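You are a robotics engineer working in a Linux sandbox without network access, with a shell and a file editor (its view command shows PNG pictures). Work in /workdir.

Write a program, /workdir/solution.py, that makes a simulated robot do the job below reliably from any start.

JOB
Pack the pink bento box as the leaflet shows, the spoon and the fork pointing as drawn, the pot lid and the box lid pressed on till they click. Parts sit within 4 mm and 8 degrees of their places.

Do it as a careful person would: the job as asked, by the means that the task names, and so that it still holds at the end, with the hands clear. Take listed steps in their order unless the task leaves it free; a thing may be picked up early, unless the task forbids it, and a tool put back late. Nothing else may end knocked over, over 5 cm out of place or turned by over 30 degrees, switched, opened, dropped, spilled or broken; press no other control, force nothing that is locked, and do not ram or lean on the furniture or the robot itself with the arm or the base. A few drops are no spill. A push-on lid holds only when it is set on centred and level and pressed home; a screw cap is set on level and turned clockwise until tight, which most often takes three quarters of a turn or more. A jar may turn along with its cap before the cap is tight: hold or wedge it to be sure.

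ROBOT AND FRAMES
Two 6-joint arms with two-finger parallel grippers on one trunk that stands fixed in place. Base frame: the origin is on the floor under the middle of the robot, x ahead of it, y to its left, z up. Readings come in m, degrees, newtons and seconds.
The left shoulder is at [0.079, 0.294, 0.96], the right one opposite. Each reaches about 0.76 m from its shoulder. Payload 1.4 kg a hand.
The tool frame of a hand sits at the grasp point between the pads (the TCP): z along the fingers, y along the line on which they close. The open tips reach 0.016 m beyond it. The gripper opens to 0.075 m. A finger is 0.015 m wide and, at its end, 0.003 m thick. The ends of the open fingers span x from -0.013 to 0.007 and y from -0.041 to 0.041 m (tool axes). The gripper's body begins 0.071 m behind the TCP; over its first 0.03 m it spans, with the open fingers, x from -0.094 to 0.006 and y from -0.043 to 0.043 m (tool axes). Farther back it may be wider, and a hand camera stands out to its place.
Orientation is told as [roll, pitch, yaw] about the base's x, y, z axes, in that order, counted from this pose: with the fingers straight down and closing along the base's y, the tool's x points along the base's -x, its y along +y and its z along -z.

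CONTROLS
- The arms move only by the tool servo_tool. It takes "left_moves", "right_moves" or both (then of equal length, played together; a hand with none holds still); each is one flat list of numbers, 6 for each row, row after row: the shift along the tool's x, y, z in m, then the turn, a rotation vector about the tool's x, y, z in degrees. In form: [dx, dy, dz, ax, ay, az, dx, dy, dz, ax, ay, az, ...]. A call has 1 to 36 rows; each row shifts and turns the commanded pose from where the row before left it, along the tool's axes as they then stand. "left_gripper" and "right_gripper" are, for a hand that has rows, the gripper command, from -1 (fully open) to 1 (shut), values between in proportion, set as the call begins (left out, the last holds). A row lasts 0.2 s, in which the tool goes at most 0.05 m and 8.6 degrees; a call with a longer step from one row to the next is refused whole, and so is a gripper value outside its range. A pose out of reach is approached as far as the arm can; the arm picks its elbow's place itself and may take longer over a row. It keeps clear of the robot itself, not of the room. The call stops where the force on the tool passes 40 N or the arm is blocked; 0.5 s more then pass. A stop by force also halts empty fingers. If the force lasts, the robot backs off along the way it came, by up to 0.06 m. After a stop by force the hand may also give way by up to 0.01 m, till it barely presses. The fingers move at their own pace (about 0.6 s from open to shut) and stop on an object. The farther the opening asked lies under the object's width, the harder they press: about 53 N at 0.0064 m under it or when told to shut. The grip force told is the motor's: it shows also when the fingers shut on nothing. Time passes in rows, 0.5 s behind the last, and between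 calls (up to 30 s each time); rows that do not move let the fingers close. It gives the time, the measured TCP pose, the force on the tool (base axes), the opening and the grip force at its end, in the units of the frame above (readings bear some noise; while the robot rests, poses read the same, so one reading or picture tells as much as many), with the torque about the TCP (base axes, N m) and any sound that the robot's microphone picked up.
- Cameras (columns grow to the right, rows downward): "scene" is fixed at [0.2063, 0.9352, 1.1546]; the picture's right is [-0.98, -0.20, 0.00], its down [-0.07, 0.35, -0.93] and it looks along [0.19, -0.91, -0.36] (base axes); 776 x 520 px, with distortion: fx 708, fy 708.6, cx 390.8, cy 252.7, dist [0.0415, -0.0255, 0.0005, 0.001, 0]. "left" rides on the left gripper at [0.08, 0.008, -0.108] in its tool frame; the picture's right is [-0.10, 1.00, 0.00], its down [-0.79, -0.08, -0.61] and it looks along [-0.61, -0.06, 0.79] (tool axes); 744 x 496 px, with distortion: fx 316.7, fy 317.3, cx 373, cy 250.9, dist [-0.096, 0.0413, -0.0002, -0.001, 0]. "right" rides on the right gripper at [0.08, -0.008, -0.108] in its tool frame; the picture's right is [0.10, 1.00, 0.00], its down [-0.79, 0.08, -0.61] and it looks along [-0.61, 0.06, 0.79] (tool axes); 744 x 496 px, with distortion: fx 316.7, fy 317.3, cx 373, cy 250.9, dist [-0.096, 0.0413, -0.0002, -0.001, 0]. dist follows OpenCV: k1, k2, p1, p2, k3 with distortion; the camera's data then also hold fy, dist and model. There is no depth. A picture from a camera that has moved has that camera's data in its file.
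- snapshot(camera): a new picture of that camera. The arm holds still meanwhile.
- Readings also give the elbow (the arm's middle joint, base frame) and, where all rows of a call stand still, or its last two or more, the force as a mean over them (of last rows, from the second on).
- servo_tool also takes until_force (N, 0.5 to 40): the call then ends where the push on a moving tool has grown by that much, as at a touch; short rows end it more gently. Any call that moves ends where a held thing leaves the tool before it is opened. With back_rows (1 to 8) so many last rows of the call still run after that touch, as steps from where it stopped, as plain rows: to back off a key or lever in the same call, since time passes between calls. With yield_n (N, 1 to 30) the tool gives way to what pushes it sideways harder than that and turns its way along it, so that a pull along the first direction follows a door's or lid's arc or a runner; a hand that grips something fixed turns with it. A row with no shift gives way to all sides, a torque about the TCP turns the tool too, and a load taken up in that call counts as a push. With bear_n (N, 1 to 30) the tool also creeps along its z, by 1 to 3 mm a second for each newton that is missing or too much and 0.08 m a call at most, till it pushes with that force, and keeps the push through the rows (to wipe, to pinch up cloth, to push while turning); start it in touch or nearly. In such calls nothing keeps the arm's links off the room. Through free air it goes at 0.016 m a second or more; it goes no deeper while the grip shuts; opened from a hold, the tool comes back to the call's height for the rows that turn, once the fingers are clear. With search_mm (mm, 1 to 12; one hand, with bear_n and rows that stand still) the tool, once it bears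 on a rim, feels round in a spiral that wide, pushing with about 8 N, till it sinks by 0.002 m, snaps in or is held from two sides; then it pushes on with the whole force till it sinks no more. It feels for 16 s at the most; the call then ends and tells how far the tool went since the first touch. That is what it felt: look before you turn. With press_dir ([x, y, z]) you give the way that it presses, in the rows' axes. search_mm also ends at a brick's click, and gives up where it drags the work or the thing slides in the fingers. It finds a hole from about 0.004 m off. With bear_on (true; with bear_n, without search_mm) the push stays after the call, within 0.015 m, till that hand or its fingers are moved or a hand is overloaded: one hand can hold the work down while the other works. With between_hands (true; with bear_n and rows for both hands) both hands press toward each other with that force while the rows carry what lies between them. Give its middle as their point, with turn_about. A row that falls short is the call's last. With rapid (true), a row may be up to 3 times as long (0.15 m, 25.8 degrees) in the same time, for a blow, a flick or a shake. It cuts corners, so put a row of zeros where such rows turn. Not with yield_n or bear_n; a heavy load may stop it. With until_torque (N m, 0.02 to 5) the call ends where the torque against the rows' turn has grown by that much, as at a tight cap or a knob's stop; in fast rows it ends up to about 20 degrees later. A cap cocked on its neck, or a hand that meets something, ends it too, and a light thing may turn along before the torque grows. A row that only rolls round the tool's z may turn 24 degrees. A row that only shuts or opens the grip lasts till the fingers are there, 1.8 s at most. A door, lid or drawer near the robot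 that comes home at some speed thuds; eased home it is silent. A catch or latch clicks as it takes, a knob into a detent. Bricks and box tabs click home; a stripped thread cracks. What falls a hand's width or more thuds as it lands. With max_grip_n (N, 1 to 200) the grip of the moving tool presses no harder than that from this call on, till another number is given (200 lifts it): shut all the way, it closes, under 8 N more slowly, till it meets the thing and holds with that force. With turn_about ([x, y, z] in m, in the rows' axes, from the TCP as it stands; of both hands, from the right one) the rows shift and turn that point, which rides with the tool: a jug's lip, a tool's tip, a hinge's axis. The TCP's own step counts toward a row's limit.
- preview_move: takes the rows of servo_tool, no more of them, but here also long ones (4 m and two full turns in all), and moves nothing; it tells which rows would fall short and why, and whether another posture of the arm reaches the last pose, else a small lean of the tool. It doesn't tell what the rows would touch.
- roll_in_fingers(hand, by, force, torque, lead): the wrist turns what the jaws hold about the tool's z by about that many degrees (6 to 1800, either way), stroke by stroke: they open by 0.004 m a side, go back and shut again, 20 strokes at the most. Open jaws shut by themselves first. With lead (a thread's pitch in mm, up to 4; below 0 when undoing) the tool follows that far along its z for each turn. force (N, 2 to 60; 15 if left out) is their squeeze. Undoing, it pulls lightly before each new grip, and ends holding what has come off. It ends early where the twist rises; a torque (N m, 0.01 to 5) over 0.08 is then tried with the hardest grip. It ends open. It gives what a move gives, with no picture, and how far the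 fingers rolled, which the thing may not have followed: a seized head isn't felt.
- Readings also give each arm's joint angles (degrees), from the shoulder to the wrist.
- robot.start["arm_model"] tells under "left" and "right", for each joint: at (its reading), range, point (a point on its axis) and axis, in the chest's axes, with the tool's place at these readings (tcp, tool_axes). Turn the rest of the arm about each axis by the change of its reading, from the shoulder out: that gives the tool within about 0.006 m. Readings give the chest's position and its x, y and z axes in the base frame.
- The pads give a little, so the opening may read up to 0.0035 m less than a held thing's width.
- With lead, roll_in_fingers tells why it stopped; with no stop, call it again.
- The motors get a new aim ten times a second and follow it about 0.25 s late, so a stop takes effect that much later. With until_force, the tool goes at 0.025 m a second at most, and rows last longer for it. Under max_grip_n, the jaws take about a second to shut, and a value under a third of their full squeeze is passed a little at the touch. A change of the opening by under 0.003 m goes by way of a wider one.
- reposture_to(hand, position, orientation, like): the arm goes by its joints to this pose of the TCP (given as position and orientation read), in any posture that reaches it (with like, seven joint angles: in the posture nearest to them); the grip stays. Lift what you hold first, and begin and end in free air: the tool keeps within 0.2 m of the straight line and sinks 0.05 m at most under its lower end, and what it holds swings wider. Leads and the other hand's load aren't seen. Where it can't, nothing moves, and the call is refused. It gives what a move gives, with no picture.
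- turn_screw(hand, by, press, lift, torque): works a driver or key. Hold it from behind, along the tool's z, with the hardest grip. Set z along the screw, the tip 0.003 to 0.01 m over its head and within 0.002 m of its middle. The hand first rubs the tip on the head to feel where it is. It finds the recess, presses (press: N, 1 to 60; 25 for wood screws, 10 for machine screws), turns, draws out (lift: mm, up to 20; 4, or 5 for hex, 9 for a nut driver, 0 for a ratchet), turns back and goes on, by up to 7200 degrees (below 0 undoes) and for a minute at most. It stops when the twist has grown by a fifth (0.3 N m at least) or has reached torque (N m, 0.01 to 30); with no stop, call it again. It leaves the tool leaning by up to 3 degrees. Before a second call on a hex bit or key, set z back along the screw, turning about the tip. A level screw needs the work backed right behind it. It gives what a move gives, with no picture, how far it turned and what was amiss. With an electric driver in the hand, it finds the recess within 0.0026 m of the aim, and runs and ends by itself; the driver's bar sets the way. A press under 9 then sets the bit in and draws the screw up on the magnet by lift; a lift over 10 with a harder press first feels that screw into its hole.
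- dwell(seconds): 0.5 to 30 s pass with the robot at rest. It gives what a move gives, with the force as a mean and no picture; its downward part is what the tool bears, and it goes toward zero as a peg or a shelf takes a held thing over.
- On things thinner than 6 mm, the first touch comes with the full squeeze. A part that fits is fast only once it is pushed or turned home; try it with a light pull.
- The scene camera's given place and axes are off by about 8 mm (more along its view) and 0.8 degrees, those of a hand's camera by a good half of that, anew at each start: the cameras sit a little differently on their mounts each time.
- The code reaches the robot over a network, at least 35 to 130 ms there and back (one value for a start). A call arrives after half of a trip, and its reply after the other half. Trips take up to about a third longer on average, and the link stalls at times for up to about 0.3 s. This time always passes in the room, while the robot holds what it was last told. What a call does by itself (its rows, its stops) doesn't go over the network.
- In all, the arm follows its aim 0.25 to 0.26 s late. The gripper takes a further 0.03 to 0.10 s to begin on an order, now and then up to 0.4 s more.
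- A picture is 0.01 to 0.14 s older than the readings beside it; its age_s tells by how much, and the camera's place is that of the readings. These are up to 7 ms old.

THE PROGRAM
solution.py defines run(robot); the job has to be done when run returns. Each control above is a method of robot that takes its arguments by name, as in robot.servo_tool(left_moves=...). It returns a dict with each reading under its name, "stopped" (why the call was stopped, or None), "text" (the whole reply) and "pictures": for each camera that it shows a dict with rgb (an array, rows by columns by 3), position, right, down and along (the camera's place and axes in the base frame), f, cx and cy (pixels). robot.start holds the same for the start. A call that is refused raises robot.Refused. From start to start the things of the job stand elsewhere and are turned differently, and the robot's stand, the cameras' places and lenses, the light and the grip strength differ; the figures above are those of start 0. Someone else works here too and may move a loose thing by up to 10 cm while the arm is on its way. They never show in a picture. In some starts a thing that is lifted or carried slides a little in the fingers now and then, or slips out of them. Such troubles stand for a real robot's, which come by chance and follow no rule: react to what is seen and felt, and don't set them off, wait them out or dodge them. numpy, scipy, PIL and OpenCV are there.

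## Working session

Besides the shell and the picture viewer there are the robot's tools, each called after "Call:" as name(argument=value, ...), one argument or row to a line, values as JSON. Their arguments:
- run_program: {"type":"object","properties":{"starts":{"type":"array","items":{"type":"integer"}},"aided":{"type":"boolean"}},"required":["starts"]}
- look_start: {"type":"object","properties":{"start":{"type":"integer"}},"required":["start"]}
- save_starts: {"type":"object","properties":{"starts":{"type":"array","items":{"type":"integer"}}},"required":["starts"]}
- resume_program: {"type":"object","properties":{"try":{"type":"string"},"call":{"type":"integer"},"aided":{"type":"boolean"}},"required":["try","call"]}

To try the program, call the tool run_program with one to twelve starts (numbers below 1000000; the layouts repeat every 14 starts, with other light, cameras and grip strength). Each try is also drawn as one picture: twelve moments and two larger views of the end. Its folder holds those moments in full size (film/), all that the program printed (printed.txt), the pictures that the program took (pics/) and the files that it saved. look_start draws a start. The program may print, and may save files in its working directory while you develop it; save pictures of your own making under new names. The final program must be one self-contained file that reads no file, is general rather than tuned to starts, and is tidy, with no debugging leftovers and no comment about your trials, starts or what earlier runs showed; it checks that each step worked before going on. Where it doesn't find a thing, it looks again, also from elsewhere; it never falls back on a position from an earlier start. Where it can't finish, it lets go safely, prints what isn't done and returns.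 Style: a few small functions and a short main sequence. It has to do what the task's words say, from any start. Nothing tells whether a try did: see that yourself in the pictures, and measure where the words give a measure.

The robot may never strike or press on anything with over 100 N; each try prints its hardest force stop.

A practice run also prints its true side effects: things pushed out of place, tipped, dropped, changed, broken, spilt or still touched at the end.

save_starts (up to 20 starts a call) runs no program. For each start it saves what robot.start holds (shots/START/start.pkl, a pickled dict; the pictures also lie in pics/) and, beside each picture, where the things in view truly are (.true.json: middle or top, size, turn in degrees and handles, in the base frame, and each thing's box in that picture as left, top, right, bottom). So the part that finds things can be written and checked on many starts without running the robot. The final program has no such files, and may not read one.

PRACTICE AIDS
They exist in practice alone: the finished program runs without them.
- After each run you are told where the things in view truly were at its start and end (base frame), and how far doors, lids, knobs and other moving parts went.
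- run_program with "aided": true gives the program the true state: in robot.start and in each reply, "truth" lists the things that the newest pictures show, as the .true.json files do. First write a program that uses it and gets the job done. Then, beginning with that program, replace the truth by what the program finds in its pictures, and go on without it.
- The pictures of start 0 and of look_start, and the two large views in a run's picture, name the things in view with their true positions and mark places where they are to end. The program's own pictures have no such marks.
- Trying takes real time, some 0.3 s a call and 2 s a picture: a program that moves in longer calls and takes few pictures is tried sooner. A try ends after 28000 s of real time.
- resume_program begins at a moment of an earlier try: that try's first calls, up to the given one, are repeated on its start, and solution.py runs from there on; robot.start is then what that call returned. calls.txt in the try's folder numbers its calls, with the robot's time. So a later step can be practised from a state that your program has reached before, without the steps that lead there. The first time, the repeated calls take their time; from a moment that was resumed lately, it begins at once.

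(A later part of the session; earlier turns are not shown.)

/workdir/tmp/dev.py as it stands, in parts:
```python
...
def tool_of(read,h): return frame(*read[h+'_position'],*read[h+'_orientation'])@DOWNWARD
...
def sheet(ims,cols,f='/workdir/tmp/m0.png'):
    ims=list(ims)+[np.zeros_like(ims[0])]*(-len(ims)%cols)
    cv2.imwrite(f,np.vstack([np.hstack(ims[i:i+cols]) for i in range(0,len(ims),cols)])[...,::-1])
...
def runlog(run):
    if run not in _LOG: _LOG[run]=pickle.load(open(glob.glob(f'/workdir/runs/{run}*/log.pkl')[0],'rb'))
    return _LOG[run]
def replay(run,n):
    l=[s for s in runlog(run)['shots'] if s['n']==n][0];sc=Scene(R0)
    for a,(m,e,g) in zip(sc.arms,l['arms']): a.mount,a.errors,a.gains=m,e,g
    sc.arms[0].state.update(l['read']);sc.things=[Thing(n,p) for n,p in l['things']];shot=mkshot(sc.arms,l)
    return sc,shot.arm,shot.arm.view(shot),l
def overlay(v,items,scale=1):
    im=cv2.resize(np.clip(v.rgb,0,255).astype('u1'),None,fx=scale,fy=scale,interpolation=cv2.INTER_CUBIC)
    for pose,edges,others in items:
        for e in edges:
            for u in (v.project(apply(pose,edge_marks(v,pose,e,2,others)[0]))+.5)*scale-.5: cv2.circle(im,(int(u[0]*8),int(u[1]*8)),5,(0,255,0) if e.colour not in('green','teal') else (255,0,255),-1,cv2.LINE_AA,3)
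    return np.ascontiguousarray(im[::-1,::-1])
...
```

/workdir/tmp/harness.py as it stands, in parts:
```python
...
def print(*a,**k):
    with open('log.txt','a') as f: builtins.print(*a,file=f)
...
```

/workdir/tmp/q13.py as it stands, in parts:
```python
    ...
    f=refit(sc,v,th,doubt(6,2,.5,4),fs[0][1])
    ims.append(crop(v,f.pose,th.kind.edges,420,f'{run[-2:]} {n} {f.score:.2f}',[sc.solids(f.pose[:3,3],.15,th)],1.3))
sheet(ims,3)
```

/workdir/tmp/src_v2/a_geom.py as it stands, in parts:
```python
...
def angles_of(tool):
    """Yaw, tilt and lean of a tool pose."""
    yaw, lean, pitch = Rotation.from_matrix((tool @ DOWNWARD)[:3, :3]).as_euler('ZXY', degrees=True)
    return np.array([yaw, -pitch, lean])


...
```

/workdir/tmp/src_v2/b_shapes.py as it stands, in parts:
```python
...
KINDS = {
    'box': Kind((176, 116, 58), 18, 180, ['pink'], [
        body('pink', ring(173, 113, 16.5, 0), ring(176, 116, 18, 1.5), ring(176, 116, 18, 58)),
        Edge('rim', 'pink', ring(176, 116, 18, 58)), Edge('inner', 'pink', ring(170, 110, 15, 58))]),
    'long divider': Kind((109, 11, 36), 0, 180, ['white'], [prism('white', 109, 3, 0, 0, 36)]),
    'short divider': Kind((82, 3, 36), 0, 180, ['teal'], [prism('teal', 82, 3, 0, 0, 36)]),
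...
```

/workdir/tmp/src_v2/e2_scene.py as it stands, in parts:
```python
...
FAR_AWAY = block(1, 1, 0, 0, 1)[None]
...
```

Call:
run_program(
  starts=[87,88,89,85,73,74],
  aided=true,
)

```text
start 87: the program ran to its end; ended at 296 s after 187 calls; force stops 0; side effects: none; picture: runs/040_start87/film.png
truly, at the start (base frame, m): pink bento box middle [0.501, -0.09, 0.774], turned 147.0 degrees; long white divider middle [0.669, 0.192, 0.763], turned -99.0 degrees; short teal divider middle [0.586, 0.117, 0.767], turned -90.0 degrees; rice roll middle [0.506, 0.292, 0.763], turned -135.0 degrees; rice roll middle [0.568, 0.394, 0.759], turned 82.0 degrees; rice roll middle [0.506, 0.161, 0.763], turned 174.0 degrees; rice roll middle [0.321, 0.362, 0.759], turned 5.0 degrees; yellow fluted cup middle [0.534, 0.088, 0.76], turned -55.0 degrees; cherry tomato middle [0.341, -0.141, 0.757], turned 115.0 degrees; white sauce pot middle [0.495, 0.371, 0.755], turned -154.0 degrees; cream cutlery deck middle [0.398, -0.317, 0.757], turned -90.0 degrees; blue baby spoon middle [0.398, -0.443, 0.755], turned -180.0 degrees; orange baby fork middle [0.634, -0.481, 0.751], turned -159.0 degrees; green pot lid middle [0.405, 0.364, 0.753], turned -154.0 degrees; teal bento lid middle [0.544, -0.317, 0.762], turned -90.0 degrees; yellow tray middle [0.471, -0.345, 0.751], turned -90.0 degrees
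truly, at the end (base frame, m): pink bento box middle [0.413, -0.054, 0.774], turned 179.0 degrees; long white divider middle [0.413, -0.054, 0.767], turned -91.0 degrees; short teal divider middle [0.369, -0.054, 0.767], turned -1.0 degrees; rice roll middle [0.506, 0.292, 0.763], turned -135.0 degrees; rice roll middle [0.568, 0.394, 0.759], turned 82.0 degrees; rice roll middle [0.507, 0.161, 0.763], turned 174.0 degrees; rice roll middle [0.321, 0.362, 0.759], turned 5.0 degrees; yellow fluted cup middle [0.535, 0.088, 0.76], turned -55.0 degrees; cherry tomato middle [0.42, 0.249, 0.761], turned -145.0 degrees; white sauce pot middle [0.495, 0.371, 0.755], turned -154.0 degrees; cream cutlery deck middle [0.398, -0.317, 0.757], turned -90.0 degrees; blue baby spoon middle [0.398, -0.443, 0.755], turned -180.0 degrees; orange baby fork middle [0.634, -0.481, 0.751], turned -159.0 degrees; green pot lid middle [0.405, 0.364, 0.753], turned -154.0 degrees; teal bento lid middle [0.544, -0.317, 0.762], turned -90.0 degrees; yellow tray middle [0.471, -0.345, 0.751], turned -90.0 degrees

start 88: the program ran to its end; ended at 311 s after 208 calls; force stops 0; side effects: none; picture: runs/040_start88/film.png
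truly, at the start (base frame, m): pink bento box middle [0.507, 0.064, 0.774], turned 86.0 degrees; long white divider middle [0.697, 0.409, 0.763], turned -83.0 degrees; short teal divider middle [0.586, 0.267, 0.767], turned -90.0 degrees; rice roll middle [0.42, 0.51, 0.759], turned 172.0 degrees; rice roll middle [0.365, 0.265, 0.763], turned -80.0 degrees; rice roll middle [0.353, 0.037, 0.759], turned 92.0 degrees; rice roll middle [0.53, 0.412, 0.763], turned 179.0 degrees; yellow fluted cup middle [0.395, 0.112, 0.756], turned -31.0 degrees; cherry tomato middle [0.617, 0.085, 0.757], turned 1.0 degrees; white sauce pot middle [0.317, 0.513, 0.755], turned -177.0 degrees; cream cutlery deck middle [0.398, -0.167, 0.757], turned -90.0 degrees; blue baby spoon middle [0.398, -0.293, 0.755], turned -180.0 degrees; orange baby fork middle [0.582, -0.347, 0.751], turned -10.0 degrees; green pot lid middle [0.474, 0.4, 0.757], turned -77.0 degrees; teal bento lid middle [0.544, -0.167, 0.762], turned -90.0 degrees; yellow tray middle [0.471, -0.195, 0.751], turned -90.0 degrees
truly, at the end (base frame, m): pink bento box middle [0.367, 0.015, 0.774], turned 180.0 degrees; long white divider middle [0.367, 0.015, 0.767], turned -90.0 degrees; short teal divider middle [0.323, 0.016, 0.767], turned 0.0 degrees; rice roll middle [0.42, 0.51, 0.759], turned 172.0 degrees; rice roll middle [0.365, 0.265, 0.763], turned -80.0 degrees; rice roll middle [0.433, 0.265, 0.763], turned -146.0 degrees; rice roll middle [0.53, 0.412, 0.763], turned 179.0 degrees; yellow fluted cup middle [0.419, 0.335, 0.76], turned 49.0 degrees; cherry tomato middle [0.617, 0.085, 0.757], turned 1.0 degrees; white sauce pot middle [0.317, 0.513, 0.755], turned -177.0 degrees; cream cutlery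 deck middle [0.398, -0.167, 0.757], turned -90.0 degrees; blue baby spoon middle [0.398, -0.293, 0.755], turned -180.0 degrees; orange baby fork middle [0.582, -0.347, 0.751], turned -10.0 degrees; green pot lid middle [0.474, 0.4, 0.757], turned -77.0 degrees; teal bento lid middle [0.544, -0.167, 0.762], turned -90.0 degrees; blue tray middle [0.471, 0.335, 0.752], turned -90.0 degrees

start 89: the program ran to its end; ended at 273 s after 164 calls; force stops 0; side effects: none; picture: runs/040_start89/film.png
truly, at the start (base frame, m): pink bento box middle [0.577, -0.098, 0.774], turned 85.0 degrees; long white divider middle [0.473, 0.227, 0.767], turned 98.0 degrees; short teal divider middle [0.636, 0.117, 0.767], turned -90.0 degrees; rice roll middle [0.417, -0.123, 0.759], turned -88.0 degrees; rice roll middle [0.55, 0.379, 0.759], turned -174.0 degrees; rice roll middle [0.538, 0.192, 0.763], turned 104.0 degrees; rice roll middle [0.401, 0.279, 0.763], turned -15.0 degrees; yellow fluted cup middle [0.697, 0.175, 0.756], turned -135.0 degrees; cherry tomato middle [0.72, 0.257, 0.757], turned -133.0 degrees; white sauce pot middle [0.344, 0.075, 0.755], turned 170.0 degrees; cream cutlery deck middle [0.448, -0.317, 0.757], turned -90.0 degrees; blue baby spoon middle [0.448, -0.443, 0.755], turned -180.0 degrees; orange baby fork middle [0.594, -0.443, 0.755], turned -180.0 degrees; green pot lid middle [0.501, 0.071, 0.758], turned -69.0 degrees; teal bento lid middle [0.594, -0.317, 0.762], turned -90.0 degrees; yellow tray middle [0.521, -0.345, 0.751], turned -90.0 degrees
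truly, at the end (base frame, m): pink bento box middle [0.442, -0.057, 0.774], turned 180.0 degrees; long white divider middle [0.442, -0.057, 0.767], turned -91.0 degrees; short teal divider middle [0.399, -0.056, 0.767], turned -1.0 degrees; rice roll middle [0.426, 0.241, 0.763], turned -13.0 degrees; rice roll middle [0.55, 0.379, 0.759], turned -174.0 degrees; rice roll middle [0.531, 0.19, 0.763], turned 109.0 degrees; rice roll middle [0.387, 0.265, 0.763], turned -10.0 degrees; yellow fluted cup middle [0.697, 0.175, 0.756], turned -135.0 degrees; cherry tomato middle [0.72, 0.257, 0.757], turned -133.0 degrees; white sauce pot middle [0.344, 0.075, 0.755], turned 170.0 degrees; cream cutlery deck middle [0.448, -0.317, 0.757], turned -90.0 degrees; blue baby spoon middle [0.448, -0.443, 0.755], turned -180.0 degrees; orange baby fork middle [0.594, -0.443, 0.755], turned -180.0 degrees; green pot lid middle [0.505, 0.065, 0.758], turned -65.0 degrees; teal bento lid middle [0.594, -0.317, 0.762], turned -90.0 degrees; yellow tray middle [0.521, -0.345, 0.751], turned -90.0 degrees

start 85: the program ran to its end; ended at 292 s after 199 calls; force stops 0; side effects: none; picture: runs/040_start85/film.png
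truly, at the start (base frame, m): pink bento box middle [0.521, 0.071, 0.774], turned 38.0 degrees; long white divider middle [0.69, 0.357, 0.763], turned 66.0 degrees; short teal divider middle [0.586, 0.267, 0.767], turned -90.0 degrees; rice roll middle [0.545, 0.242, 0.763], turned -152.0 degrees; rice roll middle [0.3, 0.285, 0.759], turned 70.0 degrees; rice roll middle [0.346, 0.041, 0.759], turned 158.0 degrees; rice roll middle [0.543, 0.309, 0.763], turned -65.0 degrees; yellow fluted cup middle [0.466, 0.558, 0.756], turned 155.0 degrees; cherry tomato middle [0.446, 0.331, 0.761], turned 104.0 degrees; white sauce pot middle [0.3, 0.354, 0.755], turned 171.0 degrees; cream cutlery deck middle [0.404, -0.16, 0.757], turned -87.0 degrees; blue baby spoon middle [0.409, -0.286, 0.755], turned -177.0 degrees; orange baby fork middle [0.555, -0.279, 0.755], turned -177.0 degrees; green pot lid middle [0.38, 0.558, 0.753], turned -22.0 degrees; teal bento lid middle [0.55, -0.153, 0.762], turned -87.0 degrees; blue tray middle [0.471, 0.335, 0.752], turned -90.0 degrees
truly, at the end (base frame, m): pink bento box middle [0.406, 0.046, 0.774], turned -180.0 degrees; long white divider middle [0.406, 0.046, 0.767], turned -90.0 degrees; short teal divider middle [0.362, 0.046, 0.767], turned 0.0 degrees; rice roll middle [0.546, 0.242, 0.763], turned -152.0 degrees; rice roll middle [0.3, 0.285, 0.759], turned 70.0 degrees; rice roll middle [0.417, 0.261, 0.763], turned -82.0 degrees; rice roll middle [0.543, 0.309, 0.763], turned -65.0 degrees; yellow fluted cup middle [0.466, 0.558, 0.756], turned 155.0 degrees; cherry tomato middle [0.446, 0.331, 0.761], turned 104.0 degrees; white sauce pot middle [0.3, 0.354, 0.755], turned 171.0 degrees; cream cutlery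 deck middle [0.404, -0.16, 0.757], turned -87.0 degrees; blue baby spoon middle [0.409, -0.286, 0.755], turned -177.0 degrees; orange baby fork middle [0.555, -0.279, 0.755], turned -177.0 degrees; green pot lid middle [0.38, 0.558, 0.753], turned -22.0 degrees; teal bento lid middle [0.55, -0.153, 0.762], turned -87.0 degrees; blue tray middle [0.472, 0.335, 0.752], turned -90.0 degrees

start 73: the program ran to its end; ended at 368 s after 194 calls; force stops 0; side effects: none; picture: runs/040_start73/film.png
truly, at the start (base frame, m): pink bento box middle [0.501, -0.09, 0.774], turned 147.0 degrees; long white divider middle [0.669, 0.192, 0.763], turned -99.0 degrees; short teal divider middle [0.586, 0.117, 0.767], turned -90.0 degrees; rice roll middle [0.506, 0.292, 0.763], turned -135.0 degrees; rice roll middle [0.568, 0.394, 0.759], turned 82.0 degrees; rice roll middle [0.506, 0.161, 0.763], turned 174.0 degrees; rice roll middle [0.322, 0.362, 0.759], turned 5.0 degrees; yellow fluted cup middle [0.534, 0.088, 0.76], turned -55.0 degrees; cherry tomato middle [0.341, -0.141, 0.757], turned 115.0 degrees; white sauce pot middle [0.495, 0.371, 0.755], turned -154.0 degrees; cream cutlery deck middle [0.398, -0.317, 0.757], turned -90.0 degrees; blue baby spoon middle [0.398, -0.443, 0.755], turned -180.0 degrees; orange baby fork middle [0.634, -0.481, 0.751], turned -159.0 degrees; green pot lid middle [0.405, 0.364, 0.753], turned -154.0 degrees; teal bento lid middle [0.544, -0.317, 0.762], turned -90.0 degrees; blue tray middle [0.471, 0.185, 0.752], turned -90.0 degrees
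truly, at the end (base frame, m): pink bento box middle [0.413, -0.055, 0.774], turned -180.0 degrees; long white divider middle [0.716, 0.191, 0.75], turned -77.0 degrees; short teal divider middle [0.586, 0.117, 0.767], turned -90.0 degrees; rice roll middle [0.506, 0.292, 0.763], turned -135.0 degrees; rice roll middle [0.568, 0.394, 0.759], turned 82.0 degrees; rice roll middle [0.506, 0.161, 0.763], turned 174.0 degrees; rice roll middle [0.322, 0.362, 0.759], turned 5.0 degrees; yellow fluted cup middle [0.534, 0.088, 0.76], turned -55.0 degrees; cherry tomato middle [0.417, 0.249, 0.761], turned -144.0 degrees; white sauce pot middle [0.495, 0.371, 0.755], turned -154.0 degrees; cream cutlery deck middle [0.398, -0.317, 0.757], turned -90.0 degrees; blue baby spoon middle [0.398, -0.443, 0.755], turned -180.0 degrees; orange baby fork middle [0.634, -0.481, 0.751], turned -159.0 degrees; green pot lid middle [0.405, 0.364, 0.753], turned -154.0 degrees; teal bento lid middle [0.544, -0.317, 0.762], turned -90.0 degrees; yellow tray middle [0.471, -0.345, 0.751], turned -90.0 degrees

start 74: the program ran to its end; ended at 331 s after 222 calls; force stops 0; side effects: none; picture: runs/040_start74/film.png
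truly, at the start (base frame, m): pink bento box middle [0.507, 0.064, 0.774], turned 86.0 degrees; long white divider middle [0.698, 0.408, 0.763], turned -83.0 degrees; short teal divider middle [0.586, 0.267, 0.767], turned -90.0 degrees; rice roll middle [0.42, 0.51, 0.759], turned 172.0 degrees; rice roll middle [0.365, 0.265, 0.763], turned -80.0 degrees; rice roll middle [0.353, 0.037, 0.759], turned 92.0 degrees; rice roll middle [0.53, 0.412, 0.763], turned 179.0 degrees; yellow fluted cup middle [0.395, 0.112, 0.756], turned -31.0 degrees; cherry tomato middle [0.617, 0.085, 0.757], turned 1.0 degrees; white sauce pot middle [0.317, 0.513, 0.755], turned -177.0 degrees; cream cutlery deck middle [0.398, -0.167, 0.757], turned -90.0 degrees; blue baby spoon middle [0.398, -0.293, 0.755], turned -180.0 degrees; orange baby fork middle [0.582, -0.347, 0.751], turned -10.0 degrees; green pot lid middle [0.474, 0.4, 0.757], turned -77.0 degrees; teal bento lid middle [0.544, -0.167, 0.762], turned -90.0 degrees; yellow tray middle [0.471, -0.195, 0.751], turned -90.0 degrees
truly, at the end (base frame, m): pink bento box middle [0.413, 0.032, 0.774], turned 177.0 degrees; long white divider middle [0.413, 0.031, 0.767], turned -93.0 degrees; short teal divider middle [0.369, 0.034, 0.767], turned -4.0 degrees; rice roll middle [0.42, 0.51, 0.759], turned 172.0 degrees; rice roll middle [0.365, 0.265, 0.763], turned -80.0 degrees; rice roll middle [0.436, 0.265, 0.763], turned -147.0 degrees; rice roll middle [0.53, 0.412, 0.763], turned 179.0 degrees; yellow fluted cup middle [0.415, 0.335, 0.76], turned 49.0 degrees; cherry tomato middle [0.617, 0.085, 0.757], turned 1.0 degrees; white sauce pot middle [0.317, 0.513, 0.755], turned -177.0 degrees; cream cutlery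 deck middle [0.398, -0.167, 0.757], turned -90.0 degrees; blue baby spoon middle [0.398, -0.293, 0.755], turned -180.0 degrees; orange baby fork middle [0.582, -0.347, 0.751], turned -10.0 degrees; green pot lid middle [0.474, 0.4, 0.757], turned -77.0 degrees; teal bento lid middle [0.544, -0.167, 0.762], turned -90.0 degrees; blue tray middle [0.472, 0.335, 0.752], turned -90.0 degrees
```

```bash
cd /workdir/runs; sed -n '/step 0/,$p' 040_start73/log.txt | cut -c1-190 | head -24; echo; sed -n '/step 0/,$p' 040_start87/log.txt | cut -c1-190 | head -12; grep -hE "Trying|FAIL" 040*/log.txt | sort | uniq -c; cd ../tmp; export OMP_NUM_THREADS=1; cat > q45.py <<'E'
from dev import *
run,a,b=sys.argv[1],int(sys.argv[2]),int(sys.argv[3])
L=runlog(run);S={s['n']:s for s in L['shots']}
for n,name,k,r in L['calls']:
    if a<=n<=b:
        if name=='snapshot':
            print(n,'shot',[(t['centre'],t['yaw'],t['tilt']) for t in S[n]['truth'] if 'long' in t['name']]);continue
        h='left' if 'left_moves' in k else 'right';m=np.reshape(k[h+'_moves'],(-1,6));T=tool_of(r,h)
        print(n,f"{r['time']:.1f}",h[0],np.r_[T[:3,3]*1e3,angles_of(T)].round(1),'w',round(r[h+'_gripper_width']*1e3,1),'J',np.array(r[h+'_joint angles'])[[1,3,4,5,6]],len(m),(T[:3,:3]@m.sum(0)[:3]*1e3).round(1),r['stopped'] or '')
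E
python q45.py 040_start73 84 112
```

```text
== step 0 long divider call 119 t=211 cpu=60
  plan long divider left 10.9 [668. 224. 782. -59.  50.   7.] b36 -> 1.7 [409. 139. 786.  45.  50.   0.] b96 STOP
   [122] fit long divider 0.96/1.00 moved [-1.3 -4.4 -1.2 0.3 -0.3 0.1] true [-2.9 -4.8 -1.2 0.3 -0.3 0.5] tilt 0
   [124] fit long divider 0.91/0.97 moved [-1.8 -0.9 -2.2 0.2 0.0 -0.5] true [-4.7 -5.7 -3.5 0.5 -0.2 0.0] tilt 0
   [128] fit long divider 0.71/0.87 moved [0.5 0.4 1.0 0.3 0.0 0.0] true [-4.2 -5.3 -2.4 0.8 -0.2 0.0] tilt 0
Trying again: the long divider was not gripped.
   [135] fit long divider 0.42/1.00 moved [6.5 -25.2 -1.1 -0.4 0.2 18.1] true [2.2 16.4 -1.1 -0.4 0.3 -3.9] tilt 90
   [135] fit long divider 0.51/1.00 moved [0.0 -0.3 -1.7 -0.5 0.2 2.1] true [1.2 15.1 -1.7 -0.5 0.2 1.1] tilt 90
   [135] fit long divider 0.43/0.70 moved [5.5 2.3 -2.2 -0.3 0.0 3.5] true [43.7 16.5 -2.2 -0.3 0.0 2.5] tilt 90
   [135] fit long divider 0.27/1.00 moved [-2.4 -1.8 -0.9 -0.2 0.1 1.7] true [-38.3 14.7 -0.9 -0.2 0.1 0.7] tilt 90
  plan long divider left 9.1 [689. 223. 782. -51.  53.   7.] b36 -> 2.0 [409. 139. 786.  45.  53.   0.] b96 STOP
   [137] fit long divider 0.38/1.00 moved [-4.5 -10.1 1.7 -0.0 -0.0 3.6] true [-3.0 6.6 1.7 -0.0 -0.0 -0.3] tilt 90
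   [137] fit long divider 0.03/1.00 moved [2.3 5.2 0.6 -0.0 0.0 -2.1] true [-54.4 12.0 0.6 -0.0 -0.0 68.9] tilt 90
   [137] fit long divider 0.09/1.00 moved [-4.1 8.0 1.6 -0.0 -0.1 -2.7] true [-76.9 -36.6 1.6 0.0 -0.1 62.3] tilt 90
   [137] fit long divider 0.03/1.00 moved [-11.2 -10.9 5.6 0.0 0.0 2.8] true [-80.6 67.7 5.6 0.1 0.0 -28.2] tilt 90
   [139] fit long divider 0.48/0.89 moved [4.5 -5.7 2.1 0.3 0.1 3.4] true [6.3 10.4 2.1 0.3 0.1 -0.5] tilt 90
   [139] fit long divider 0.66/0.56 moved [0.4 4.4 2.1 0.2 0.1 0.5] true [57.9 10.0 2.1 0.2 0.1 -0.5] tilt 90
   [139] fit long divider 0.48/0.89 moved [10.3 7.3 1.7 0.4 -0.1 -11.4] true [5.4 10.1 1.7 0.4 -0.0 -0.4] tilt 90
   [139] fit long divider 0.08/1.00 moved [1.8 -8.4 -0.8 -0.0 0.1 9.1] true [-28.7 20.4 -0.8 0.0 0.1 -15.9] tilt 90
Trying again: the long divider is not where it was.
   [142] fit long divider 0.31/1.00 moved [4.0 3.9 -2.4 -0.3 0.0 2.7] true [61.9 13.9 -2.4 -0.3 0.0 2.2] tilt 90
   [142] fit long divider 0.62/1.00 moved [-13.0 -1.1 -2.9 -0.8 0.0 0.6] true [6.3 12.5 -2.9 -0.8 0.0 -0.4] tilt 90
   [142] fit long divider 0.57/0.76 moved [-4.3 -1.3 -2.3 -0.5 0.0 0.7] true [-22.0 13.3 -2.3 -0.5 0.0 -0.3] tilt 90
   [142] fit long divider 0.32/1.00 moved [2.8 1.7 -2.3 -0.4 -0.0 2.5] true [59.3 14.0 -2.3 -0.4 -0.0 1.5] tilt 90

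== step 0 long divider call 83 t=147 cpu=57
  plan long divider left 10.7 [666. 225. 782. -58.  50.   7.] b37 -> 1.7 [409. 144. 786.  45.  50.   0.] b97 STOP
   [86] fit long divider 0.92/1.00 moved [-2.9 -4.0 -2.2 0.2 -0.2 0.1] true [-4.1 -2.5 -2.2 0.2 -0.2 0.7] tilt 0
   [88] fit long divider 0.86/0.87 moved [-1.9 -0.6 -2.6 0.2 -0.0 -0.6] true [-6.0 -3.1 -4.8 0.4 -0.2 0.1] tilt 0
   [92] fit long divider 0.53/0.88 moved [1.5 -0.6 1.0 0.7 0.1 -0.2] true [-4.6 -3.7 -3.8 1.2 -0.1 -0.1] tilt 0
   [92] fit long divider 0.35/1.00 moved [1.5 1.6 -0.3 0.0 0.0 -8.8] true [13.0 -43.7 -5.0 -0.0 0.0 48.2] tilt 0
   [92] fit long divider 0.30/1.00 moved [-0.3 -2.4 -2.0 0.5 -0.1 3.2] true [39.1 -14.5 -6.8 0.5 0.1 48.2] tilt 0
   [92] fit long divider 0.24/1.00 moved [-0.2 7.0 0.0 0.0 -0.0 2.8] true [-37.5 -99.8 -4.8 0.0 0.0 47.8] tilt 0
   [95] gripped w 2.3 slid [0.3 -0.0 -1.0 -0.0 0.0 0.0]
   [99] look 0.66,0.66,0.66/0.77 [-0.5 0.7 0.3 1.1 -0.1 0.6] true [15.9 2.0 -0.5 0.5 0.2 -1.2] tilt 1 off [2.2 -0.7 33.5 -0.2 -0.5 -1.2] F [-0.4 1.6 0.2] w 2.3
   [100] go z25.0 x0.0 off [-0.4 0.1 25.6 0.3 -0.0 0.0] F [-1.4 2.3 0.8] w 2.3
   [101] go z25.0 x0.0 off [1.0 0.2 25.8 0.0 -0.3 0.1] F [1.5 -0.3 -1.1] w 2.3
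      1 FAIL Traceback (most recent call last):
      1 Trying again: the box is not where it was.
      1 Trying again: the long divider does not slip in.
      1 Trying again: the long divider is farther away than it seemed.
      6 Trying again: the long divider is not where it was.
      1 Trying again: the long divider was not gripped.
84 167.1 l [406.9 249.8 833.1   2.6  27.3   1.2] w 30.0 J [ 13.  127.3  13.2  96.8  10.9] 3 [ 7.1 -1.  49.2] 
85 170.6 l [249.5 326.1 996.    1.5   5.7   1.2] w 74.8 J [-13.3 111.9  75.6  90.7  -4.8] 12 [-114.1   78.5  186.6] 
86 174.4 r [ 478.7 -145.7  861.3  -32.1   17.9   -1.2] w 24.8 J [ 38.9  78.5  52.7 105.1  52.1] 16 [ 260.4   94.5 -121.6] 
87 shot [([0.669, 0.192, 0.763], -99.0, 0)]
88 175.7 r [ 477.5 -146.4  836.9  -32.4   18.1   -1.7] w 24.8 J [ 40.5  81.6  48.4 105.5  52.4] 2 [  1.2   0.4 -24.1] 
89 176.6 r [ 479.1 -146.   823.2  -32.2   18.1   -1.5] w 24.8 J [ 41.7  82.8  45.8 105.4  52.2] 2 [  0.8   0.  -14.7] 
90 177.6 r [ 479.5 -145.   810.7  -32.1   18.5   -1.2] w 24.8 J [ 42.6  84.4  42.9 105.6  52.2] 2 [  0.6   0.6 -12.3] 
91 shot [([0.669, 0.192, 0.763], -99.0, 0)]
92 179.5 r [ 478.  -144.9  870.1  -32.    18.6   -1.2] w 24.8 J [ 37.9  78.2  53.6 105.7  52.2] 3 [ 5.2  2.2 75. ] 
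93 182.3 r [ 399.8 -127.4  876.7   27.1    2.8    0.1] w 74.7 J [34.2 83.2 59.8 89.9 -0.2] 11 [-73.5 -30.1  14. ] 
94 shot [([0.669, 0.192, 0.763], -99.0, 0)]
95 186.0 r [ 411.5 -158.8  864.7  -31.7   18.1   -1.3] w 24.7 J [ 24.3 100.6  45.5 105.5  53.7] 11 [-13.  -34.4 -20.6] 
96 shot [([0.669, 0.192, 0.763], -99.0, 0)]
97 187.3 r [ 409.1 -163.   834.3  -32.7   18.1   -2.1] w 24.7 J [ 26.9 104.3  40.1 106.   54.3] 2 [  0.2  -5.6 -26.6] 
98 188.2 r [ 410.1 -164.   822.1  -32.6   18.5   -1.3] w 24.7 J [ 27.6 106.4  36.4 105.9  54. ] 2 [  0.5   0.5 -13.2] 
99 189.2 r [ 410.4 -163.5  811.   -32.6   18.4   -1.4] w 24.7 J [ 29.1 107.1  34.3 105.9  54.1] 2 [  1.    0.3 -11.3] 
100 shot [([0.669, 0.192, 0.763], -99.0, 0)]
101 190.5 r [ 410.8 -164.6  805.   -32.7   18.2   -1.8] w 24.7 J [ 30.1 107.1  33.7 105.9  54. ] 2 [ 2.8  0.5 -4.7] 
102 191.5 r [ 412.9 -164.5  802.6  -32.4   18.4   -1.5] w 24.7 J [ 30.4 107.2  32.8 105.9  53.5] 2 [-1.7 -0.5 -4. ] 
103 193.7 r [ 413.1 -164.8  801.7  -32.4   18.4   -1.5] w 2.7 J [ 30.5 107.3  32.6 105.9  53.5] 2 [0. 0. 0.] 
104 195.1 r [ 408.8 -167.   814.   -32.3   17.8   -2.6] w 2.7 J [ 29.1 106.2  36.4 105.9  53.5] 4 [ 7.5  2.  28.1] 
105 196.7 r [ 408.  -167.4  857.3  -32.4   17.7   -2.7] w 2.7 J [ 24.8 101.8  45.2 105.9  53.4] 5 [-0.8 -0.5 44. ] 
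106 198.8 r [ 428.2 -117.8  832.8   -0.    18.    -1.2] w 2.7 J [31.3 98.3 34.8 99.2 25.9] 8 [ -5.2  52.6 -38.7] 
107 shot [([0.669, 0.192, 0.763], -99.0, 0)]
108 200.3 r [ 426.7 -114.7  826.6    0.2   17.7   -1. ] w 2.7 J [32.  98.6 34.  99.  26.3] 2 [-2.6  4.8 -7. ] 
109 201.2 r [ 427.3 -113.6  826.2   -0.2   17.9   -0.7] w 2.7 J [32.  98.8 33.6 98.9 26.7] 2 [1.9 1.2 6.9] 
110 202.2 r [ 425.2 -114.9  824.6   -0.    17.7   -1. ] w 2.7 J [31.9 99.3 33.5 98.9 26.5] 2 [-1.2 -2.5 -0.8] 
111 shot [([0.669, 0.192, 0.763], -99.0, 0)]
112 203.7 r [ 426.7 -113.8  819.6   -0.3   17.9   -0.7] w 2.7 J [32.6 99.6 32.2 98.9 26.7] 2 [ -0.6   0.1 -12.6] 
```

```bash
cd /workdir/tmp; export OMP_NUM_THREADS=1; python q45.py 040_start73 120 135; python - <<'E'
from dev import *
ims=[]
for run,ns in(('040_start73',[124,128,135]),('040_start87',[88,92,99])):
    for n in ns:
        sc,a,v,l=replay(run,n);its=[(f[0],KINDS[name].edges,[FAR_AWAY]) for name,g,f,things,*_ in l.get('fits',[])[:1]]
        im=overlay(v,its,2)[260:800,480:1020].copy();cv2.putText(im,f'{run[-2:]} {n}',(5,20),0,.6,(255,255,255),2);ims.append(im)
sheet(ims,3)
E
```

```text
120 217.4 r [ 251.9 -328.   994.4    0.3    7.6    0.7] w 74.4 J [-14.2 112.8  74.   88.3  -8. ] 13 [-160.5 -217.8  132.7] 
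121 222.2 l [577.6 234.1 849.4 -57.5  46.8   3.4] w 49.3 J [ 40.6  87.   20.8  53.2 -49. ] 21 [ 244.  -256.2  -23.2] 
122 shot [([0.669, 0.192, 0.763], -99.0, 0)]
123 225.2 l [667.2 219.6 833.7 -57.6  47.5   3.3] w 49.3 J [ 65.2  45.4  36.5  53.4 -47.2] 11 [ 90.9 -15.4 -13.4] 
124 shot [([0.669, 0.192, 0.763], -99.0, 0)]
125 226.5 l [671.1 216.7 802.8 -58.1  46.6   3. ] w 49.3 J [ 70.2  42.1  35.9  53.8 -47.7] 3 [  8.4  -3.3 -27.2] 
126 227.5 l [673.2 215.6 789.1 -57.8  46.4   3.1] w 49.3 J [ 72.   41.7  34.3  54.2 -47.3] 2 [ -2.6  -0.6 -18.4] 
127 228.4 l [673.8 216.1 779.  -57.8  46.9   3.8] w 49.3 J [ 71.9  44.5  30.8  54.2 -47.4] 2 [ -0.3   1.5 -12.5] 
128 shot [([0.669, 0.192, 0.763], -99.0, 0)]
129 229.6 l [673.5 216.7 776.3 -57.7  46.6   3.5] w 49.3 J [ 72.6  43.7  31.4  54.3 -47.4] 2 [ 0.8  1.4 -0.5] 
130 230.6 l [673.  215.8 774.6 -57.9  46.6   3.5] w 49.3 J [ 72.7  43.8  31.2  54.3 -47.5] 2 [-0.4 -1.7 -2.6] 
131 232.9 l [672.7 215.8 771.1 -58.2  46.5   3.4] w 0.1 J [ 73.1  43.7  31.1  54.2 -47.8] 2 [0. 0. 0.] 
132 234.3 l [672.6 215.9 771.  -58.1  46.5   3.5] w 49.3 J [ 73.1  43.8  31.1  54.2 -47.8] 2 [0. 0. 0.] 
133 235.6 l [673.  214.9 830.  -58.2  46.4   3.5] w 49.3 J [ 69.5  37.3  41.2  54.2 -47.8] 4 [ 4.5 -0.8 79.2] 
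134 239.8 l [511.4 214.6 883.9  -9.3   1.9   1.5] w 74.9 J [58.4 39.2 80.6 91.6  1.8] 18 [-103.2  -75.5   76. ] 
135 shot [([0.716, 0.191, 0.75], -77.0, 90)]
```

```bash
cd /workdir; ls; ls tmp | head -100; wc -l tmp/src/*
```

```text
pics
runs
shots
solution.py
start0
tmp
R.npy
a.txt
arms14.pkl
arms15.pkl
arms16.pkl
arms17.pkl
arms18.pkl
arms19.pkl
b.txt
base.py
base2.py
bias.pkl
build.py
c1.py
c2.py
c3.py
c4.py
c5.py
cal.py
cal2.py
cal3.py
cal_a.pkl
cal_b.pkl
det14.pkl
det17.pkl
dev.py
e1.py
e2.py
e30.py
e31.py
e32.py
e33.py
ed.py
exp.py
exp_head.py
final_v1.py
final_v2.py
finger.pkl
finger.py
fit0.py
harness.py
i1.pkl
i2.pkl
kin.py
land_015.pkl
land_018.pkl
land_019_start16.pkl
land_019_start17.pkl
land_019_start19.pkl
leaf.pkl
leaf.py
leaf2.py
lst.py
m0.png
m1.png
m1.py
m2.png
m2.py
models.py
mont.py
o0.txt
o1.txt
o2.txt
obs.pkl
obs.py
q.py
q1.py
q10.py
q11.py
q12.py
q13.py
q14.py
q15.py
q16.py
q17.py
q18.py
q19.py
q2.py
q20.py
q21.py
q3.py
q4.py
q40.py
q41.py
q42.py
q43.pkl
q43.py
q44.py
q45.py
q5.py
q6.py
q7.py
q8.py
q9.py
rep.py
src
src_old1
src_old2
src_old3
src_old4
  124 tmp/src/a_geom.py
   59 tmp/src/b2_arm.py
  111 tmp/src/b_shapes.py
  180 tmp/src/c_vision.py
  182 tmp/src/d_arm.py
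  114 tmp/src/e2_scene.py
   80 tmp/src/e_scene.py
  134 tmp/src/f_plan.py
  365 tmp/src/g_skills.py
  176 tmp/src/h_main.py
 1525 total
```

```bash
cd /workdir/tmp; cat src/f_plan.py
```

```text
# ---------------------------------------------------------------- planning

HOVER = 0.06
# Where the fingertips go in a thing's frame and how wide it is there (mm), their heading and lean, and what that costs
Spot = namedtuple('Spot', 'x y z width heading lean cost', defaults=(0, 0, 0))
# The grip in N, by how many degrees the closing fingers may twist and tip the thing, by how many mm they let go,
# and what it costs to set it down on the way
Hold = namedtuple('Hold', 'force twist tip spots let_go stop', defaults=(6, 3.5))
HANDLE = [Spot(0, 0, 2.5, 14), Spot(38, 0, 2.5, 14, cost=3)]
HOLDS = {
    'box': Hold(40, 0, 0, [spot for side in (1, -1) for spot in (Spot(15, 56.5 * side, 44, 3), Spot(86.5 * side, 15, 44, 3, 90))]),
    'long divider': Hold(40, 50, 7, [Spot(-27, 0, 22, 3)], let_go=22, stop=5),
    'short divider': Hold(40, 10, 7, [Spot(0, 0, 22, 3)], let_go=14, stop=40),
    'roll': Hold(10, 0, 0, [Spot(0, 0, 17, 34), Spot(0, 0, 17, 35, lean=8), Spot(0, 0, 17, 35, lean=-8)]),
    'pot': Hold(15, 0, 0, [Spot(0, 0, 9, 32), Spot(0, 0, 14, 32, cost=3)]),
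    'cup': Hold(10, 0, 0, [Spot(0, 0, 11, 43.5)], let_go=9),
    'pot lid': Hold(20, 0, 0, [Spot(0, 0, 4, 33.5)]),
    'tomato': Hold(8, 0, 0, [Spot(0, 0, 7.5, 27)], let_go=3),
    'deck': Hold(40, 0, 7, [Spot(0, 0, 5, 6)]),
    'fork': Hold(25, 30, 7, HANDLE + [Spot(-33, 0, 2, 22, cost=4)]),
    'spoon': Hold(25, 30, 7, HANDLE + [Spot(-43, 0, 2, 26, cost=4)]),
    'lid': Hold(40, 10, 7, [Spot(0, 0, 14.5, 16)]),
}
# A way to hold a thing that is at a given pose: the tool goes to pose @ turn @ grasp
Way = namedtuple('Way', 'cost arm grasp width turn opening')
Move = namedtuple('Move', 'cost pick place')


def cost_of(option):
    return option.cost


@cache
def grasps(name):
    """Tool poses in the thing's frame, each with its spot, the frame of that spot, and its tilt."""
    period, result = KINDS[name].period, []
    for spot, back, tilt in product(HOLDS[name].spots, (0, 180) if period else (0,), [*range(0, 51, 5), 53, 56, 58]):
        height = spot.z + 4 * np.cos(np.radians(tilt)) + 6.8 * np.sin(np.radians(tilt))
        pivot = frame(yaw=back * (period == 180)) @ frame(spot.x * MM, spot.y * MM, height * MM, yaw=back * (period == 360))
        result.append((pivot @ pointing(0, 0, 0, spot.heading, tilt, spot.lean) @ frame(z=-0.012), spot, pivot, tilt))
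    return result


@cache
def turns(name, picking):
    """The turns of a thing that do no harm, each with its cost and how much wider the hand opens, the cheapest first."""
    hold, period = HOLDS[name], KINDS[name].period
    if picking and period:
        options = [(4 * (yaw / (hold.twist + 1)) ** 2 + abs(yaw) / 10 + abs(roll) / 4, frame(roll=roll, yaw=yaw), abs(yaw) * 0.6)
                   for yaw, roll in product(range(-hold.twist, hold.twist + 1, 10), {0, hold.tip, -hold.tip})]
    else:
        options = [(0, frame(yaw=yaw), 0) for yaw in range(0, 360, 360 if name == 'box' else period or 10)]
    margins = [(0, 22, 0), (0.8, 14, 0), (2.5, 8, 0)] if picking else [(0, hold.let_go, 0)]
    margins += [(7, 8, 2.8), (7, 8, -2.8)] * (picking and period == 360)
    return sorted(((cost + extra, turn @ frame(y=aside * MM), (wider + margin) * MM)
                   for (cost, turn, wider), (extra, margin, aside) in product(options, margins)), key=lambda item: item[0])


def strain(arm, tool, points, solids, care):
    """How awkward a tool pose is: near the joints' limits, near other things, or unsteady with a straight arm."""
    slack, bend, *_ = arm.posture(tool)
    if slack < 2 or arm.posture(raised(tool, HOVER)).slack < 0:
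        return np.inf
    hand = apply(tool, points)
    room = min(gap(solids, hand).min(), hand[points[:, 2] < -0.04, 2].min() - TABLE) / MM
    return ((max(20 - slack, 0) / 9) ** 2 + 2 / slack + care * (max(80 - bend, 0) / 25) ** 2 + (max(40 - bend, 0) / 7) ** 2
            + (max(8 - room, 0) / 4) ** 2 + 3 * max(-room, 0) + 15 * (room < -0.7))


def ways(scene, thing, pose, purpose, budget=np.inf):
    """For each arm and grasp, the best way to 'pick' the thing from the pose, or to 'stop' or 'place' it there."""
    solids, picking, result = scene.solids(pose[:3, 3], 0.2, thing), purpose == 'pick', []
    choices = list(product(scene.arms, grasps(thing.name)))
    for (arm, (grasp, spot, pivot, tilt)), limit in zip(choices, np.broadcast_to(budget, len(choices))):
        best = Way(np.inf, arm, grasp, spot.width * MM, None, None)
        cost = spot.cost * picking + ((tilt - 18) / 25) ** 2 + abs(spot.lean) / 16
        if purpose == 'place':
            cost += np.inf if spot.cost else (max(tilt - 30, 0) / 7) ** 2
        for extra, turn, wider in turns(thing.name, picking):
            if cost + extra + 0.05 >= min(best.cost, limit):
                break
            turn, opening = pivot @ turn @ inv(pivot) if picking else turn, min(best.width + wider, OPEN)
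            tool = pose @ turn @ grasp
            total = cost + extra + strain(arm, tool, hand_points(opening, best.width), solids, 0.2 if picking else 1)
            if picking and total < best.cost:
                total += 3 * sum(norm(step_of(inv(tool) @ tried) / np.repeat([0.02, 0.25], 3)) < 1 for tried in thing.tried)
                if not thing.box:  # the camera has to see it from there
                    total += 6 * blocked(solids, (tool @ arm.mount)[:3, 3], (pose @ pivot)[None, :3, 3])[0]
                if thing.kind.period and abs(yaw_of(turn)) > 5:
                    total += 6 * (gap(solids, apply(pose @ turn @ inv(thing.pose), thing.corners())).min() < 2 * MM)
            best = min(best, best._replace(cost=total, turn=turn, opening=opening), key=cost_of)
        result.append(best)
    return result


def best_move(picks, places):
    return min((Move(pick.cost + place.cost, pick, place) for pick, place in zip(picks, places)), key=cost_of)


def free_pose(scene, thing, yaws, wanted, ignored=()):
    """An upright pose on the table or on a tray, with room about it, near the wanted place and the first yaw."""
    step = 5 * MM
    grid = np.stack(np.meshgrid(np.arange(0.18, 0.7, step), np.arange(-0.55, 0.55, step), [TABLE + 9 * MM]), -1)[:, :, 0]
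    table = ConvexHull(np.vstack([other.corners()[:, :2] for other in scene.things if other.name != 'leaflet'])).equations
    room = gap(scene.solids(MIDDLE, 1, thing, *ignored), grid.reshape(-1, 3)).reshape(grid.shape[:2])
    room = np.minimum(room, 0.02 - (grid[..., :2] @ table[:, :2].T + table[:, 2]).max(2)).astype('f4')
    costs = []
    for yaw in yaws:
        shape = np.zeros((51, 51), 'u1')
        cells = apply(frame(yaw=yaw), ring(*thing.kind.size[:2], thing.kind.corner, 0))[:, :2] / step + 25
        cv2.fillConvexPoly(shape, np.rint(cells).astype('i4'), 1)
        least = cv2.erode(room, shape, borderValue=0)
        costs.append(norm(grid[..., :2] - wanted, axis=2) + abs(yaw - yaws[0]) * MM - 3 * np.minimum(least, 0.035) + (least < 6 * MM))
    turn, row, column = np.unravel_index(np.argmin(costs), np.shape(costs))
    return scene.standing(frame(*grid[row, column], yaw=yaws[turn]))


def plan(scene, thing, goal, purpose):
    """The move to the goal, or to a stop on the way where the thing can be taken anew; and that stop."""
    picks, places = ways(scene, thing, thing.pose, 'pick'), ways(scene, thing, goal, purpose)
    pick_costs, place_costs = np.minimum([[way.cost for way in picks], [way.cost for way in places]], 999)
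    best, stop = best_move(picks, places), None
    total, stop_cost = best.cost, HOLDS[thing.name].stop
    for y, yaw in product((0.15, -0.15, 0), range(0, thing.kind.period or 1, 45)):
        if total > pick_costs.min() + place_costs.min() + stop_cost + 0.7:
            pose = free_pose(scene, thing, [yaw], (0.41, y))
            first = best_move(picks, ways(scene, thing, pose, 'stop', total - stop_cost - place_costs.min() - pick_costs))
            if first.cost < np.inf:
                second = best_move(ways(scene, thing, pose, 'pick', total - stop_cost - first.cost - place_costs), places)
                if first.cost + stop_cost + second.cost < total:
                    best, stop, total = first, pose, first.cost + stop_cost + second.cost
    return best, stop
```

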